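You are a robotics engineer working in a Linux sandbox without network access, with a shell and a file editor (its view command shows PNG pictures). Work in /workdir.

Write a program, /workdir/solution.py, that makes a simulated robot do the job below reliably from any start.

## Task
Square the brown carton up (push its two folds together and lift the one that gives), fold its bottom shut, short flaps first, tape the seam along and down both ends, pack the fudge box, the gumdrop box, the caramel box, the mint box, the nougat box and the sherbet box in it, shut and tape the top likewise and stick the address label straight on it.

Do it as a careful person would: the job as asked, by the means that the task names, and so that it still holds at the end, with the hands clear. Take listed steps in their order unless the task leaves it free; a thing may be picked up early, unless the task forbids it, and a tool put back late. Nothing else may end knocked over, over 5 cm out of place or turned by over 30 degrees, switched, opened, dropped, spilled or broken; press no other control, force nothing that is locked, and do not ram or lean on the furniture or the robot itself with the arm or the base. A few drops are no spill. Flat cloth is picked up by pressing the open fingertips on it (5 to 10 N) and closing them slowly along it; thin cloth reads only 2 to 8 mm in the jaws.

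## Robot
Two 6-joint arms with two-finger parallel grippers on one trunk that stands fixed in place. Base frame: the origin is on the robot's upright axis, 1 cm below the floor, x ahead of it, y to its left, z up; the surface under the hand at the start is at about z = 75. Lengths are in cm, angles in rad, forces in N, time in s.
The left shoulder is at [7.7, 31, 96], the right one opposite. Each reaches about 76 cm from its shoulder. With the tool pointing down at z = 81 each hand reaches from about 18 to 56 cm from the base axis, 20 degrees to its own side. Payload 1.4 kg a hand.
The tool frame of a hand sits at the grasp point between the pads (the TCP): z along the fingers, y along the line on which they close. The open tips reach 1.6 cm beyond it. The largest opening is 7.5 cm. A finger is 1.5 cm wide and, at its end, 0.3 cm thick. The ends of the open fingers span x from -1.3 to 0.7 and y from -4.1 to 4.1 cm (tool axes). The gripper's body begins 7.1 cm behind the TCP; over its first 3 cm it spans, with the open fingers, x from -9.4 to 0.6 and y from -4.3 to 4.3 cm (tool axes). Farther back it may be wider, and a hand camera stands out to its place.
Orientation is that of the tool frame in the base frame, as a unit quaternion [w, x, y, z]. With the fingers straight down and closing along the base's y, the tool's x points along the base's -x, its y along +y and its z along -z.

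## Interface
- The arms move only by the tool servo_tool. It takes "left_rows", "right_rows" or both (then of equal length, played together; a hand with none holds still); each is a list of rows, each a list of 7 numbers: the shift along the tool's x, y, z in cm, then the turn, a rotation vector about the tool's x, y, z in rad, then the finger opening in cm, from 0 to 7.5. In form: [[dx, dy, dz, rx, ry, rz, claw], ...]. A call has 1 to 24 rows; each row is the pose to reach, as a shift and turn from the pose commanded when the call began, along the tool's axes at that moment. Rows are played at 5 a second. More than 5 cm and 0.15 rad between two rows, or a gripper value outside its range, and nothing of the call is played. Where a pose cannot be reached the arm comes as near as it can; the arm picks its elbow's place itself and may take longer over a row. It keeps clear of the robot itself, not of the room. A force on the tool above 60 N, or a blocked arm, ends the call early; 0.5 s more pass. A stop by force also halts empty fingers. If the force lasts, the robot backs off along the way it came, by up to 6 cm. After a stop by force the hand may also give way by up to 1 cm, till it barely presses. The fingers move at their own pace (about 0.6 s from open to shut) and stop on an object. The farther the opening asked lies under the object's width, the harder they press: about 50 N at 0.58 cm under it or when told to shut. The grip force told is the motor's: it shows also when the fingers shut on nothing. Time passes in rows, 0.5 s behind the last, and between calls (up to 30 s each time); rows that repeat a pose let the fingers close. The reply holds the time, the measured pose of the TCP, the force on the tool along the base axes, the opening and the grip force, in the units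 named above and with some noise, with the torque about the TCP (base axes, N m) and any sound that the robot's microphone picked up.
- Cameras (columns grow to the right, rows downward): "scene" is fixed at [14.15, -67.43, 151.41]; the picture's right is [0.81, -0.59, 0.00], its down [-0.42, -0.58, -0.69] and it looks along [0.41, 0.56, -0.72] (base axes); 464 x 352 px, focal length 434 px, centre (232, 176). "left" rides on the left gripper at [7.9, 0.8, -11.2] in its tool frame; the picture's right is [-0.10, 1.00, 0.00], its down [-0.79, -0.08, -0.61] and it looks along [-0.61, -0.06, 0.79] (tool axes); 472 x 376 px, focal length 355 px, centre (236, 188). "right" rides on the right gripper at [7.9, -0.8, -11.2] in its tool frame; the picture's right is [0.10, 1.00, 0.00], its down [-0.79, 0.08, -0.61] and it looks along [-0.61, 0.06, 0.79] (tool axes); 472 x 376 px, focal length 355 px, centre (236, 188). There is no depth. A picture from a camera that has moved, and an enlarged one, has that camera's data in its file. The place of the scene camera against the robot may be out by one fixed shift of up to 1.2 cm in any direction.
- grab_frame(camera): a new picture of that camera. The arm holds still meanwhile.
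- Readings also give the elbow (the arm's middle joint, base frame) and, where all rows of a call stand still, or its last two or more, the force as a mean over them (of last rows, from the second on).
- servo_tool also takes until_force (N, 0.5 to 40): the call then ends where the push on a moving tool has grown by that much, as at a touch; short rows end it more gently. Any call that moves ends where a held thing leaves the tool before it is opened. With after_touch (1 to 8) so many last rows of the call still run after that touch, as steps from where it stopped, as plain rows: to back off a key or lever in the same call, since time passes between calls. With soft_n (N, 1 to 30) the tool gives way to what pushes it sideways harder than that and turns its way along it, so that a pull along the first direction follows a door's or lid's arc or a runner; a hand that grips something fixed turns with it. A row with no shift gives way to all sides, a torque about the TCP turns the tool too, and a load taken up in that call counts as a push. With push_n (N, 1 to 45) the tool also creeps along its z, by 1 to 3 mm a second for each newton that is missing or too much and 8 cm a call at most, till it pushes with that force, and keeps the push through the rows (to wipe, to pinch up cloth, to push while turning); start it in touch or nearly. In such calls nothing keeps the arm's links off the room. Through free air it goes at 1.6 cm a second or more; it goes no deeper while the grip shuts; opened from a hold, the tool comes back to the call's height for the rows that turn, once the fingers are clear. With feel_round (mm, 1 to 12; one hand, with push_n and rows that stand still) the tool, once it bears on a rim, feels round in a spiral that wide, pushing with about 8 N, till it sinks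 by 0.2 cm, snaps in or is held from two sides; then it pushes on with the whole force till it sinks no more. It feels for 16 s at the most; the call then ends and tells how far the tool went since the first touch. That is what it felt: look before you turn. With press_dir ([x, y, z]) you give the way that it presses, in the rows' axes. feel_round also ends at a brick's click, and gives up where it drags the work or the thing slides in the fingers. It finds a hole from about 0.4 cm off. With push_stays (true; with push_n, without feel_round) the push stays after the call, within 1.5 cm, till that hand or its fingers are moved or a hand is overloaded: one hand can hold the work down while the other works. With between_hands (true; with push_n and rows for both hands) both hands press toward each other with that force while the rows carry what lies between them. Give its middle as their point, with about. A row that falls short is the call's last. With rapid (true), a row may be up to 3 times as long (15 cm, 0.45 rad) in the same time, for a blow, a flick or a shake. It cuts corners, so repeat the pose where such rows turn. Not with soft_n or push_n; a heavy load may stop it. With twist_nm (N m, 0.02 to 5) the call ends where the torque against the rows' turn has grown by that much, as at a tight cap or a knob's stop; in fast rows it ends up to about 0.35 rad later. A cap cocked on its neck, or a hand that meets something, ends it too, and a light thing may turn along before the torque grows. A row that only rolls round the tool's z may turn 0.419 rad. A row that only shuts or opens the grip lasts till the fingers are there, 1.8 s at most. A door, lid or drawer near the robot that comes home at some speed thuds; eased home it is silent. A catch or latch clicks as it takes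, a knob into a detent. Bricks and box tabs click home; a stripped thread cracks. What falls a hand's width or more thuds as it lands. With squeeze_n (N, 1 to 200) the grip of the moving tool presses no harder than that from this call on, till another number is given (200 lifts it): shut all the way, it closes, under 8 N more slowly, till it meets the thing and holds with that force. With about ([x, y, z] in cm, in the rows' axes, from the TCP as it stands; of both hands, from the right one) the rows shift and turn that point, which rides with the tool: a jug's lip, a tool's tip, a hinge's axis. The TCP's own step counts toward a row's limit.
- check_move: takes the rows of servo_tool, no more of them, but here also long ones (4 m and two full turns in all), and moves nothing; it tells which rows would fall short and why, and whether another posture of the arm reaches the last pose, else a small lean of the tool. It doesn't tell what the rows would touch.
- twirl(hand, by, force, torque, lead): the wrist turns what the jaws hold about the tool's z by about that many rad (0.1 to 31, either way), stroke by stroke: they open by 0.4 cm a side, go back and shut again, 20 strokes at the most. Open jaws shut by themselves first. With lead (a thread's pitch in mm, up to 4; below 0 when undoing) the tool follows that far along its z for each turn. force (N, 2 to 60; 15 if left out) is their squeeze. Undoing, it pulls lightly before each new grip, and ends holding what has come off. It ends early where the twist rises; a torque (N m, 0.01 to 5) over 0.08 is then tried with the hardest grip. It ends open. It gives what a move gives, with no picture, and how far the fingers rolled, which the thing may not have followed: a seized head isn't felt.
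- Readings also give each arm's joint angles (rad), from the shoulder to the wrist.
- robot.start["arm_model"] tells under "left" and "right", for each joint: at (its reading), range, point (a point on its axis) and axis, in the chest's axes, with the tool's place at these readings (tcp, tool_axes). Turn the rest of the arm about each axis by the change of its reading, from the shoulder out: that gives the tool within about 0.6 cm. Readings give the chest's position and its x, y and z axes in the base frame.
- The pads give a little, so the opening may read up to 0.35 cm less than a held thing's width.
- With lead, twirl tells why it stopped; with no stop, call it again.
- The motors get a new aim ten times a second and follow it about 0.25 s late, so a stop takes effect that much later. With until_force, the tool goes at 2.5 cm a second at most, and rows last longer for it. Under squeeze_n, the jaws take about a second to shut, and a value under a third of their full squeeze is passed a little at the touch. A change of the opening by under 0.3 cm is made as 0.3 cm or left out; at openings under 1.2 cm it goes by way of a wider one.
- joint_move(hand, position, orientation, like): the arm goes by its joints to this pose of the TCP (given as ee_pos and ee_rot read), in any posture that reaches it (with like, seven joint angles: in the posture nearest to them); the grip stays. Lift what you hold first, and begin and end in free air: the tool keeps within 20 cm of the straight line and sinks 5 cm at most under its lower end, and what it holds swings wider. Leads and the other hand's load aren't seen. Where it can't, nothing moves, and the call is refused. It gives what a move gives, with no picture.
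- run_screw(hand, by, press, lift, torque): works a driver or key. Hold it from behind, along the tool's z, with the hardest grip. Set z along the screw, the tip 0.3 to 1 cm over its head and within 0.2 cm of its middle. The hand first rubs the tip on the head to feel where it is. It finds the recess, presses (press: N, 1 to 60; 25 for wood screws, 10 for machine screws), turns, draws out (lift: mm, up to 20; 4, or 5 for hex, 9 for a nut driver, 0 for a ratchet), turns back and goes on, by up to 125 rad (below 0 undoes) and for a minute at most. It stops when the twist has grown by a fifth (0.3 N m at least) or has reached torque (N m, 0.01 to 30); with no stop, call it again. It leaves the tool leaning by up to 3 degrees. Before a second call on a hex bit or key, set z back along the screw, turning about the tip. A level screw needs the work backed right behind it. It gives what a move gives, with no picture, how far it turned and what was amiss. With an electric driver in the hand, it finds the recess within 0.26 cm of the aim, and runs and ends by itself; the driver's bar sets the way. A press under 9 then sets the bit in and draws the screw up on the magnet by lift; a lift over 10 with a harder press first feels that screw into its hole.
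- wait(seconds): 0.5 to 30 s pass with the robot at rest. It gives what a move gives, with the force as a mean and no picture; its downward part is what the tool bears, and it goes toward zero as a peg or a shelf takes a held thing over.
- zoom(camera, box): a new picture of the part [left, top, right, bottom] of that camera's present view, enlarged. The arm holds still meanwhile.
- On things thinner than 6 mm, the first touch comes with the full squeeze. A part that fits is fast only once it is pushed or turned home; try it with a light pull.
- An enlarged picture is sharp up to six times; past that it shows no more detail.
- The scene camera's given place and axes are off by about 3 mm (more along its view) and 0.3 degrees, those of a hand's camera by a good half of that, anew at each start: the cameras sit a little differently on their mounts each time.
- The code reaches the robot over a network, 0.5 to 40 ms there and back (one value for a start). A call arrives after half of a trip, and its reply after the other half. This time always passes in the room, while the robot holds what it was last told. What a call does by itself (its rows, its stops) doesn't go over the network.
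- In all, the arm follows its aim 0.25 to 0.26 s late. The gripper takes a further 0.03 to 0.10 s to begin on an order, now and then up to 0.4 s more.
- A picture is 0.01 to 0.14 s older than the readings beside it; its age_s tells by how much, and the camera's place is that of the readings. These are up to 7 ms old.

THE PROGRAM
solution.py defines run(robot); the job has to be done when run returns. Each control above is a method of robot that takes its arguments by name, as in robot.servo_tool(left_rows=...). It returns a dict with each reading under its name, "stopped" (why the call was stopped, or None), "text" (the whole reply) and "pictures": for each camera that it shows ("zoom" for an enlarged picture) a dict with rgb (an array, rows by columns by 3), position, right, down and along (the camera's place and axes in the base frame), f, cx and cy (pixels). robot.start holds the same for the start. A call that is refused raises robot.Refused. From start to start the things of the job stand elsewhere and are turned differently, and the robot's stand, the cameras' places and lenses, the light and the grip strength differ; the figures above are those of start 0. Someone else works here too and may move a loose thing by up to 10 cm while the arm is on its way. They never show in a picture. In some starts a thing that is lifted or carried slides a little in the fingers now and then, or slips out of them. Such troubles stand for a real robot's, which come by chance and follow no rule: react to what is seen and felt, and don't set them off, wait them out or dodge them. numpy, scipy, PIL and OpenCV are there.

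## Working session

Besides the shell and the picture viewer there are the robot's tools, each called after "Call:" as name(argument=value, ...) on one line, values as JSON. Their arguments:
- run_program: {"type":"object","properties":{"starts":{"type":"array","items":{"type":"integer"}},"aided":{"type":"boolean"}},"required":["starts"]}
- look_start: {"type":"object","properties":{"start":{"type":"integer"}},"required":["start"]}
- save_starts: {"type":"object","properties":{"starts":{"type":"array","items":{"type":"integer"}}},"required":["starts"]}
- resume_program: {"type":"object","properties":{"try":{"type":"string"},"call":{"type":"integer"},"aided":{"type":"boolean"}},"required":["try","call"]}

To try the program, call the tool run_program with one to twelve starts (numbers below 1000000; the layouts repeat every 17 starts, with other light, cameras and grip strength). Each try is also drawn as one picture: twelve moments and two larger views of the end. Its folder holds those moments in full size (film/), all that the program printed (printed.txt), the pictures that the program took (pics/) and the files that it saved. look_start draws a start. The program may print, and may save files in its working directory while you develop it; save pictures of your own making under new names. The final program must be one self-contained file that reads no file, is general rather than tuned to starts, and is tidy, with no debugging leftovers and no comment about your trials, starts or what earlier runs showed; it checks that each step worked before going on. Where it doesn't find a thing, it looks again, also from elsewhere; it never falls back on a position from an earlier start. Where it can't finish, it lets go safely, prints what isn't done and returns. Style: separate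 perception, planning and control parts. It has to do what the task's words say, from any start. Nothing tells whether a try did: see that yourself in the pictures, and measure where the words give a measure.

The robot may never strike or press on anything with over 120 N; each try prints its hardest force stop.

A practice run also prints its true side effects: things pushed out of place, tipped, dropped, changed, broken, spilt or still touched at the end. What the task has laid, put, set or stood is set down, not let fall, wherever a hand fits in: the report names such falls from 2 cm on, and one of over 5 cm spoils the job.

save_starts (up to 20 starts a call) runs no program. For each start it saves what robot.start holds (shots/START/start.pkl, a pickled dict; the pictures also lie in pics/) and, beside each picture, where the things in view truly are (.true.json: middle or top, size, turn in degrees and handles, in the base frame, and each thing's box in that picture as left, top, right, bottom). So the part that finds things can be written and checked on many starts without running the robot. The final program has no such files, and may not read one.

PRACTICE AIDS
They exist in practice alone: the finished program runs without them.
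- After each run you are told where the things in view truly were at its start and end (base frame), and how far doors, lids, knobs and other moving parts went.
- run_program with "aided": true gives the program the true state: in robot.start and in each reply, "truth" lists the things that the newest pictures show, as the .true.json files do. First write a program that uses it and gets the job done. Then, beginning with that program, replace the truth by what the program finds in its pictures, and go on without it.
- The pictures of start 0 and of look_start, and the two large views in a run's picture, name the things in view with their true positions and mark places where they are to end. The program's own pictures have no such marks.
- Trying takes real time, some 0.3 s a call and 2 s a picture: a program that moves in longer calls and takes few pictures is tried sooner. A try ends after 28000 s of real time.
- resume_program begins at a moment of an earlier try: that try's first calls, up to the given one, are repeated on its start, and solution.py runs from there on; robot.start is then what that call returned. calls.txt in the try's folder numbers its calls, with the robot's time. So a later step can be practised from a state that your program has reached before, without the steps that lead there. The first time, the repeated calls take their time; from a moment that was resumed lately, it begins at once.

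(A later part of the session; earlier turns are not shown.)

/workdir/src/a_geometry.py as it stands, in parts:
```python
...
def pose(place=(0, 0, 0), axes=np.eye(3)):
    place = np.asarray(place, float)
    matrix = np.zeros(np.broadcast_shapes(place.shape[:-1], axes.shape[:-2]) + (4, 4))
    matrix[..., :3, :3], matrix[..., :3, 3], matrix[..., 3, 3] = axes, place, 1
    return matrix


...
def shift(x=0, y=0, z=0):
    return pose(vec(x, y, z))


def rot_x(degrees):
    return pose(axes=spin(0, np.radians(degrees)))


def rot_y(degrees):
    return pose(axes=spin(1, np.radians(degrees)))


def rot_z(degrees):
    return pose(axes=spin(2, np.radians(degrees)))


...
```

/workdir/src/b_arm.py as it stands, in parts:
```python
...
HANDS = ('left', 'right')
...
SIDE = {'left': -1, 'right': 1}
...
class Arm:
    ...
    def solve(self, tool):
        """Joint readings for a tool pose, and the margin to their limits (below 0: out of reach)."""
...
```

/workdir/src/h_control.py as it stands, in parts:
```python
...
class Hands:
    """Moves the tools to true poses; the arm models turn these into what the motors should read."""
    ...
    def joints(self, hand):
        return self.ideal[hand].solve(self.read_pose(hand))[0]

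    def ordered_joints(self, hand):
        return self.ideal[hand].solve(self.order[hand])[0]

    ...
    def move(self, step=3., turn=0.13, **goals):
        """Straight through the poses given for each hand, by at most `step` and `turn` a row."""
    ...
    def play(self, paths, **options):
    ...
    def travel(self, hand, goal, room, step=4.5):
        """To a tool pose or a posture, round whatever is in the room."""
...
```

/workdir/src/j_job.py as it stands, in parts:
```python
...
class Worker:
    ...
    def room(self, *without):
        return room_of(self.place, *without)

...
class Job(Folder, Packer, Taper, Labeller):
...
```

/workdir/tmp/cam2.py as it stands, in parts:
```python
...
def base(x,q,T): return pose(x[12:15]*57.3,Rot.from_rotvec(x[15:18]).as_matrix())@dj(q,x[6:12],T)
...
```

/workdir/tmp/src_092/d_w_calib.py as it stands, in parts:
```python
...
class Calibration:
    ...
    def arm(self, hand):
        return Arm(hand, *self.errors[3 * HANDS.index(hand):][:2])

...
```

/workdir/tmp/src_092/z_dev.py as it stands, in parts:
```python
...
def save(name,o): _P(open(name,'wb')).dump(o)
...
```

```bash
cd /workdir && export PYTHONPATH=$PYTHONPATH:. && cat > tmp/x2.py <<'EOF'
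PLAYS=[]
_pl=Hands.play
def _play(s,paths,**o):
    before={h:(s.ordered_joints(h),s.joints(h)) for h in paths}
    _pl(s,paths,**o)
    for h,p in paths.items(): PLAYS.append((h,*before[h],s.ideal[h].solve(np.array(p))[0],s.joints(h),s.reading[h+'_contact_force'],s.reading.get(h+'_joint angles')))
Hands.play=_play
def wiggle(s):
    h=s.hands; dice=np.random.default_rng(1)
    for r,pitch in ((30,0),(45,15),(62,40)):
        T={k:h.arm[k].base@rot_z(20*SIDE[k]-r*SIDE[k]*.3)@shift(r,0,-6)@rot_y(180-pitch) for k in HANDS}
        for k in HANDS: h.travel(k,T[k],s.room())
        for i in range(12):
            d=dice.normal(size=3)*(1.5 if i<8 else .6); a=dice.normal(size=3)*(4 if i%3==0 else 0)
            h.move(**{k:pose(d)@T[k]@rot_x(a[0])@rot_y(a[1])@rot_z(a[2]) for k in HANDS},step=(.7,1.2,3)[i%3])
            if i%4==3: h.play({k:[h.order[k]]*8 for k in HANDS})
    save('plays.pkl',PLAYS)
Job.steps=lambda s:[('survey',s.survey),('wiggle',lambda:wiggle(s))]
Hands.move=_mv
summary=lambda:None
EOF
./build tmp/x2.py
```

```text
(no output)
```

Call:
run_program(starts=[11,16,6], aided=true)

```text
start 11: the program ran to its end; ended at 177 s after 102 calls; force stops 0; side effects: none; picture: runs/093_start11/film.png
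truly, at the start (base frame, cm): brown carton middle [30.4, -11.6, 74.4], turned -94.0 degrees; fudge box middle [28.5, 24.2, 75.8], turned 90.0 degrees; brown carton inside top [25.9, -11.3, 83.1], turned -94.0 degrees; gumdrop box middle [47.1, 22.3, 75.6], turned -13.0 degrees; caramel box middle [51.7, -19.5, 75.7], turned 85.0 degrees; mint box middle [56.7, 6.0, 75.3], turned -159.0 degrees; nougat box middle [55.8, 17.9, 75.6], turned 116.0 degrees; sherbet box middle [56.7, -3.8, 75.6], turned -142.0 degrees; address label middle [45.9, -48.3, 81.7], turned -94.0 degrees; brown carton back wall middle [29.2, -28.6, 75.4], turned to 178.0 degrees (shut 90.0, open 0.0); brown carton back top flap middle [38.6, -29.2, 75.4], turned to 0.0 degrees (shut 90.0, open 0.0); brown carton right wall middle [29.0, -32.1, 74.7], turned to 2.0 degrees (shut 90.0, open 0.0); brown carton right top flap middle [38.0, -32.7, 74.7], turned to -0.0 degrees (shut 90.0, open 0.0); brown carton front top flap middle [39.7, -12.3, 74.4], turned to 0.0 degrees (shut 90.0, open 0.0); brown carton back bottom flap middle [19.9, -27.9, 75.4], turned to 0.0 degrees (shut 90.0, open 0.0); brown carton left wall middle [30.6, -8.1, 75.1], turned to 2.0 degrees (shut 90.0, open 0.0)
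truly, at the end (base frame, cm): fudge box middle [28.5, 24.2, 75.8], turned 90.0 degrees; gumdrop box middle [47.1, 22.3, 75.6], turned -13.0 degrees; caramel box middle [51.7, -19.5, 75.7], turned 85.0 degrees; mint box middle [56.7, 6.0, 75.3], turned -159.0 degrees; nougat box middle [55.8, 17.9, 75.6], turned 116.0 degrees; sherbet box middle [56.7, -3.8, 75.6], turned -142.0 degrees; address label middle [45.9, -48.3, 81.7], turned -94.0 degrees; leaflet middle [74.1, -13.4, 87.5], turned -91.0 degrees; label feeder middle [48.5, -48.4, 78.0], turned -94.0 degrees; brown carton back top flap middle [38.6, -29.2, 75.4], turned to 0.0 degrees (shut 90.0, open 0.0); brown carton right top flap middle [38.0, -32.7, 74.7], turned to -0.0 degrees (shut 90.0, open 0.0); brown carton front top flap middle [39.7, -12.3, 74.4], turned to 0.0 degrees (shut 90.0, open 0.0); brown carton left top flap middle [39.6, -8.7, 75.1], turned to 0.0 degrees (shut 90.0, open 0.0); brown carton back wall middle [29.2, -28.6, 75.4], turned to 178.0 degrees (shut 90.0, open 0.0); brown carton right wall middle [29.0, -32.1, 74.7], turned to 2.0 degrees (shut 90.0, open 0.0); brown carton left wall middle [30.6, -8.1, 75.1], turned to 2.0 degrees (shut 90.0, open 0.0)
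truly, parts that move: brown carton back wall turns from 90 (shut) to 0 (open) degrees: 178 at the start, 178 to 178 on the way, 178 at the end; brown carton back top flap turns from 90 (shut) to 0 (open) degrees: 0 at the start, 0 to 0 on the way, 0 at the end; brown carton right wall turns from 90 (shut) to 0 (open) degrees: 2 at the start, 2 to 2 on the way, 2 at the end; brown carton right top flap turns from 90 (shut) to 0 (open) degrees: -0 at the start, -0 to -0 on the way, -0 at the end; brown carton front top flap turns from 90 (shut) to 0 (open) degrees: 0 at the start, 0 to 0 on the way, 0 at the end; brown carton back bottom flap turns from 90 (shut) to 0 (open) degrees: 0 at the start, 0 to 0 on the way, 0 at the end; brown carton left wall turns from 90 (shut) to 0 (open) degrees: 2 at the start, 2 to 2 on the way, 2 at the end; brown carton right bottom flap turns from 90 (shut) to 0 (open) degrees: -0 at the start, -0 to -0 on the way, -0 at the end
FAILED wiggle 101 Trouble("a pose is out of the right arm's reach") move:1744 < wiggle:3060 < <lambda>:3063 < run:3031

start 16: the program ran to its end; ended at 199 s after 115 calls; force stops 0; side effects: none; picture: runs/093_start16/film.png
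truly, at the start (base frame, cm): brown carton middle [40.2, -1.2, 73.9], turned -80.0 degrees; fudge box middle [34.8, 20.0, 75.5], turned -2.0 degrees; brown carton inside top [35.8, -1.9, 82.6], turned -80.0 degrees; gumdrop box middle [50.8, 34.1, 75.2], turned -110.0 degrees; caramel box middle [60.0, 11.3, 75.4], turned -106.0 degrees; mint box middle [45.3, 17.8, 74.9], turned -117.0 degrees; nougat box middle [57.4, 23.6, 75.2], turned -157.0 degrees; sherbet box middle [64.0, -6.2, 75.3], turned 159.0 degrees; address label middle [65.3, -45.4, 81.3], turned -66.0 degrees; brown carton back bottom flap middle [33.9, -19.5, 74.9], turned to 0.0 degrees (shut 90.0, open 0.0); brown carton front bottom flap middle [31.0, -2.8, 73.9], turned to 0.0 degrees (shut 90.0, open 0.0); brown carton left bottom flap middle [30.8, 0.8, 74.6], turned to 0.0 degrees (shut 90.0, open 0.0); brown carton back wall middle [43.1, -17.9, 74.9], turned to 178.0 degrees (shut 90.0, open 0.0); brown carton left wall middle [39.6, 2.3, 74.6], turned to 2.0 degrees (shut 90.0, open 0.0); brown carton back top flap middle [52.4, -16.3, 74.9], turned to 0.0 degrees (shut 90.0, open 0.0); brown carton front top flap middle [49.5, 0.4, 73.9], turned to 0.0 degrees (shut 90.0, open 0.0)
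truly, at the end (base frame, cm): brown carton middle [40.2, -1.2, 73.9], turned -80.0 degrees; fudge box middle [34.8, 20.0, 75.5], turned -2.0 degrees; brown carton inside top [35.8, -1.9, 82.6], turned -80.0 degrees; gumdrop box middle [50.8, 34.1, 75.2], turned -110.0 degrees; caramel box middle [60.0, 11.3, 75.4], turned -106.0 degrees; mint box middle [45.3, 17.8, 74.9], turned -117.0 degrees; nougat box middle [57.4, 23.6, 75.2], turned -157.0 degrees; sherbet box middle [64.0, -6.2, 75.3], turned 159.0 degrees; address label middle [65.3, -45.4, 81.3], turned -66.0 degrees; label feeder middle [67.6, -44.4, 77.5], turned -66.0 degrees; brown carton back top flap middle [52.4, -16.3, 74.9], turned to 0.0 degrees (shut 90.0, open 0.0); brown carton back wall middle [43.1, -17.9, 74.9], turned to 178.0 degrees (shut 90.0, open 0.0); leaflet middle [83.9, 0.0, 87.0], turned -104.0 degrees; brown carton left top flap middle [48.5, 3.8, 74.6], turned to 0.0 degrees (shut 90.0, open 0.0); brown carton front top flap middle [49.5, 0.4, 73.9], turned to 0.0 degrees (shut 90.0, open 0.0); brown carton back bottom flap middle [33.9, -19.5, 74.9], turned to 0.0 degrees (shut 90.0, open 0.0)
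truly, parts that move: brown carton back bottom flap turns from 90 (shut) to 0 (open) degrees: 0 at the start, 0 to 0 on the way, 0 at the end; brown carton front bottom flap turns from 90 (shut) to 0 (open) degrees: 0 at the start, 0 to 0 on the way, 0 at the end; brown carton left bottom flap turns from 90 (shut) to 0 (open) degrees: 0 at the start, 0 to 0 on the way, 0 at the end; brown carton back wall turns from 90 (shut) to 0 (open) degrees: 178 at the start, 178 to 178 on the way, 178 at the end; brown carton left wall turns from 90 (shut) to 0 (open) degrees: 2 at the start, 2 to 2 on the way, 2 at the end; brown carton back top flap turns from 90 (shut) to 0 (open) degrees: 0 at the start, 0 to 0 on the way, 0 at the end; brown carton front top flap turns from 90 (shut) to 0 (open) degrees: 0 at the start, 0 to 0 on the way, 0 at the end; brown carton left top flap turns from 90 (shut) to 0 (open) degrees: 0 at the start, 0 to 0 on the way, 0 at the end

start 6: the program ran to its end; ended at 187 s after 112 calls; force stops 0; side effects: none; picture: runs/093_start6/film.png
truly, at the start (base frame, cm): brown carton middle [45.2, -4.4, 74.2], turned -111.0 degrees; fudge box middle [27.3, 17.7, 75.6], turned -115.0 degrees; brown carton inside top [41.0, -2.8, 82.8], turned -111.0 degrees; gumdrop box middle [29.5, 27.8, 75.3], turned -112.0 degrees; caramel box middle [41.0, 22.1, 75.5], turned -98.0 degrees; mint box middle [63.0, 19.7, 75.0], turned -176.0 degrees; nougat box middle [50.8, 17.8, 75.3], turned -84.0 degrees; sherbet box middle [41.2, 35.2, 75.4], turned 2.0 degrees; address label middle [64.1, -36.0, 81.5], turned -113.0 degrees; brown carton back bottom flap middle [30.4, -16.9, 75.1], turned to 0.0 degrees (shut 90.0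, open 0.0); brown carton right bottom flap middle [29.5, -20.4, 74.5], turned to -0.0 degrees (shut 90.0, open 0.0); brown carton back wall middle [39.2, -20.3, 75.1], turned to 178.0 degrees (shut 90.0, open 0.0); brown carton front bottom flap middle [36.4, -1.0, 74.2], turned to 0.0 degrees (shut 90.0, open 0.0); brown carton left bottom flap middle [38.0, 2.1, 74.8], turned to 0.0 degrees (shut 90.0, open 0.0); brown carton right wall middle [37.9, -23.6, 74.5], turned to 2.0 degrees (shut 90.0, open 0.0); brown carton left wall middle [46.4, -1.1, 74.8], turned to 2.0 degrees (shut 90.0, open 0.0)
truly, at the end (base frame, cm): fudge box middle [27.3, 17.7, 75.6], turned -115.0 degrees; brown carton inside top [41.0, -2.8, 82.8], turned -111.0 degrees; gumdrop box middle [29.5, 27.8, 75.3], turned -112.0 degrees; caramel box middle [41.0, 22.1, 75.5], turned -98.0 degrees; mint box middle [63.0, 19.7, 75.0], turned -176.0 degrees; nougat box middle [50.8, 17.8, 75.3], turned -84.0 degrees; sherbet box middle [41.2, 35.2, 75.4], turned 2.0 degrees; address label middle [64.1, -36.0, 81.5], turned -113.0 degrees; label feeder middle [66.5, -37.0, 77.7], turned -113.0 degrees; brown carton back top flap middle [47.9, -23.6, 75.1], turned to 0.0 degrees (shut 90.0, open 0.0); brown carton right top flap middle [46.3, -26.7, 74.5], turned to -0.0 degrees (shut 90.0, open 0.0); brown carton front top flap middle [54.0, -7.7, 74.2], turned to 0.0 degrees (shut 90.0, open 0.0); leaflet middle [80.6, -0.9, 87.2], turned -91.0 degrees; brown carton left top flap middle [54.8, -4.3, 74.8], turned to 0.0 degrees (shut 90.0, open 0.0); brown carton back wall middle [39.2, -20.3, 75.1], turned to 178.0 degrees (shut 90.0, open 0.0); brown carton right wall middle [37.9, -23.6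, 74.5], turned to 2.0 degrees (shut 90.0, open 0.0)
truly, parts that move: brown carton back bottom flap turns from 90 (shut) to 0 (open) degrees: 0 at the start, 0 to 0 on the way, 0 at the end; brown carton right bottom flap turns from 90 (shut) to 0 (open) degrees: -0 at the start, -0 to -0 on the way, -0 at the end; brown carton back wall turns from 90 (shut) to 0 (open) degrees: 178 at the start, 178 to 178 on the way, 178 at the end; brown carton front bottom flap turns from 90 (shut) to 0 (open) degrees: 0 at the start, 0 to 0 on the way, 0 at the end; brown carton left bottom flap turns from 90 (shut) to 0 (open) degrees: 0 at the start, 0 to 0 on the way, 0 at the end; brown carton right wall turns from 90 (shut) to 0 (open) degrees: 2 at the start, 2 to 2 on the way, 2 at the end; brown carton left wall turns from 90 (shut) to 0 (open) degrees: 2 at the start, 2 to 2 on the way, 2 at the end; brown carton left top flap turns from 90 (shut) to 0 (open) degrees: 0 at the start, 0 to 0 on the way, 0 at the end
```

```bash
cd /workdir && wc -l src/*.py && cat dev.json && ls runs | tail -20
```

```text
   152 src/a_geometry.py
   127 src/b_arm.py
   223 src/c_things.py
   230 src/d_vision.py
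   100 src/d_w_calib.py
   225 src/e_find.py
   174 src/f_planning.py
   441 src/g_plans.py
   172 src/h_control.py
   217 src/i_eyes.py
   830 src/j_job.py
   154 src/z_dev.py
  3045 total
{}
087_start1
087_start11
087_start12
087_start3
088_start1
088_start12
088_start3
089_start1
089_start12
089_start3
090_start6
091_start1
091_start3
092_start0
092_start1
092_start14
092_start16
093_start11
093_start16
093_start6
```

```bash
cd /workdir && cat src/h_control.py
```

```text
# =============================================================================================
# Control: driving the two arms
# =============================================================================================

class Hands:
    """Moves the tools to true poses; the arm models turn these into what the motors should read."""

    def __init__(self, robot):
        self.robot = robot
        self.reading = dict(robot.start)
        self.ideal = {hand: Arm(hand) for hand in HANDS}
        self.arm = dict(self.ideal)
        self.order = {hand: self.read_pose(hand) for hand in HANDS}
        self.gap = dict.fromkeys(HANDS, OPEN)
        self.load = dict.fromkeys(HANDS)
        self.pinching = dict.fromkeys(HANDS, False)
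        self.holding_down = dict.fromkeys(HANDS, False)
        self.adrift = set()

    def call(self, control, **arguments):
        try:
            reply = getattr(self.robot, control)(**arguments)
        except self.robot.Refused as refusal:
            raise Trouble(f'{control} was refused: {refusal}') from refusal
        self.reading.update(reply)
        return reply

    def read_pose(self, hand):
        w, x, y, z = self.reading[f'{hand}_ee_rot']
        return pose(self.reading[f'{hand}_ee_pos'], Rotation.from_quat([x, y, z, w]).as_matrix())

    def joints(self, hand):
        return self.ideal[hand].solve(self.read_pose(hand))[0]

    def ordered_joints(self, hand):
        return self.ideal[hand].solve(self.order[hand])[0]

    def tool(self, hand):
        return self.arm[hand].tool(self.joints(hand))

    def fingertip(self, hand):
        return apply(self.tool(hand), FINGERTIP)

    def opening(self, hand):
        return self.reading[f'{hand}_finger_gap']

    def holds(self, hand):
        """Whether the fingers, told once more to shut, still meet something thick."""
        self.play({hand: [self.order[hand]] * 8})
        return self.opening(hand) > 1

    def busy(self, hand):
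        return self.pinching[hand] or self.holding_down[hand]

    def balls(self, hand):
        """They cover the arm as it is and as it is aimed, since the robot keeps the aims of its arms apart."""
        middles, radii = self.arm[hand].balls(np.array([self.joints(hand), self.ordered_joints(hand)]), self.opening(hand), self.load[hand])
        return np.vstack(middles), np.tile(radii, 2)

    def pressing(self, hand, tool, force):
        return self.arm[hand].exerting(tool, (force, FINGERTIP))

    def wait(self, seconds):
        self.call('wait', seconds=seconds)

    def move(self, step=3., turn=0.13, **goals):
        """Straight through the poses given for each hand, by at most `step` and `turn` a row."""
        corners = {hand: [self.order[hand]] for hand in goals}
        for hand, tools in goals.items():
            joints, margins = self.arm[hand].solve(np.reshape(tools, (-1, 4, 4)))
            if margins.min() < -0.15:
                raise Trouble(f'a pose is out of the {hand} arm\'s reach')
            corners[hand] += list(self.ideal[hand].tool(np.clip(joints, *JOINT_RANGE)))
        paths = {hand: [] for hand in goals}
        for legs in zip(*(zip(poses, poses[1:]) for poses in corners.values())):
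            count = 1 + int(max(max(norm(place_of(second) - place_of(first)) / step,
                                    norm(turn_between(first, second)) / turn) for first, second in legs))
            for hand, leg in zip(goals, legs):
                paths[hand] += [blend(*leg, (index + 1) / count) for index in range(count)]
        self.play(paths)

    def lower(self, hand, tool, heights):
        """Down by way of these heights over the pose, making up for what the hand strays; gives how high it stays."""
        trim = np.zeros(3)
        for goal in shift(z=heights) @ tool:
            self.move(**{hand: pose(trim) @ goal}, step=1.2)
            miss = place_of(goal - self.tool(hand))
            trim = np.clip(trim + miss, -1.5, 1.5)
        return -miss[2]

    def insist(self, **goals):
        """A move of open fingers. The robot stops it if card that was between both pads comes free; it then goes on."""
        try:
            self.move(**goals)
        except Trouble as trouble:
            if 'left the tool' not in str(trouble):
                raise
            self.move(**goals)

    def play(self, paths, **options):
        count = len(next(iter(paths.values())))
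        for batch in np.array_split(np.arange(count), -(-count // 24)):
            rows = {f'{hand}_rows': [self.row(hand, path[index]) for index in batch] for hand, path in paths.items()}
            reply = self.call('servo_tool', **rows, **options)
            self.adrift.update(hand for hand in HANDS if reply['stopped'] or f'{hand} hand out of reach' in reply['text'])
            for hand, path in paths.items():
                self.order[hand] = self.read_pose(hand) if reply['stopped'] else path[batch[-1]]
            if reply['stopped']:
                raise Trouble(f'a move was cut short ({reply["stopped"]})')

    def aim_anew(self, hand, order):
        """After a stop or a shortfall, the pose from which the robot counts its rows is not known. This sets it."""
        x, y, z, w = Rotation.from_matrix(order[:3, :3]).as_quat().tolist()
        self.order[hand] = self.read_pose(hand)
        with contextlib.suppress(Trouble):
            if not self.call('joint_move', hand=hand, position=place_of(order).tolist(), orientation=[w, x, y, z])['stopped']:
                self.order[hand] = order
                self.adrift.remove(hand)

    def row(self, hand, target):
        offset = apply(inverse(self.order[hand]), place_of(target))
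        return [*offset.tolist(), *turn_between(self.order[hand], target).tolist(), float(self.gap[hand])]

    def grip(self, squeeze=200, **gaps):
        gaps = {hand: gap for hand, gap in gaps.items() if gap != self.gap[hand]}
        if gaps:
            self.gap.update(gaps)
            self.play({hand: [self.order[hand]] for hand in gaps}, squeeze_n=squeeze)

    def pinch(self, hand):
        self.pinching[hand] = True
        self.grip(**{hand: 0})

    def unpinch(self, hand, clear):
        self.grip(**{hand: PINCH_GAP})
        self.pinching[hand] = False
        self.move(**{hand: clear}, step=2)

    def draw_back(self, hand, distance, way=None):
        """Along the fingers or the given way, as far as the arm can."""
        tool = self.tool(hand)
        tools = pose(np.outer(np.linspace(0, distance, 9), -tool[:3, 2] if way is None else unit(way))) @ tool
        self.move(**{hand: tools[max(0, np.cumprod(self.arm[hand].solve(tools)[1] > -0.02).sum() - 1)]}, step=2)

    def travel(self, hand, goal, room, step=4.5):
        """To a tool pose or a posture, round whatever is in the room."""
        arm = self.arm[hand]
        if goal.ndim == 2:
            goal, margin = arm.solve(goal)
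            if margin < -0.03:
                raise Trouble(f'a goal is out of the {hand} arm\'s reach')
        if hand in self.adrift:
            self.aim_anew(hand, self.read_pose(hand))
        start, goal = np.clip([self.ordered_joints(hand), goal], *JOINT_RANGE)
        if np.abs(goal - start).max() < 0.003:
            return
        room = replace(room, balls=self.balls(OTHER[hand]))
        poses = self.ideal[hand].tool(plan_route(arm, start, goal, room, self.opening(hand), self.load[hand]))
        path = [poses[0]]
        for before, after in zip(poses, poses[1:]):
            if norm(place_of(after) - place_of(path[-1])) > step or norm(turn_between(path[-1], after)) > 0.032 * step:
                path.append(before)
        self.play({hand: path[1:] + [poses[-1]]})
        miss = norm(place_of(poses[-1] - self.read_pose(hand)))
        if miss > 2.5 and self.load[hand] is None:
            self.adrift.add(hand)
        if hand in self.adrift:
            if miss > 4:
                raise Trouble(f'the {hand} arm fell short of its goal')
            self.aim_anew(hand, poses[-1])
```

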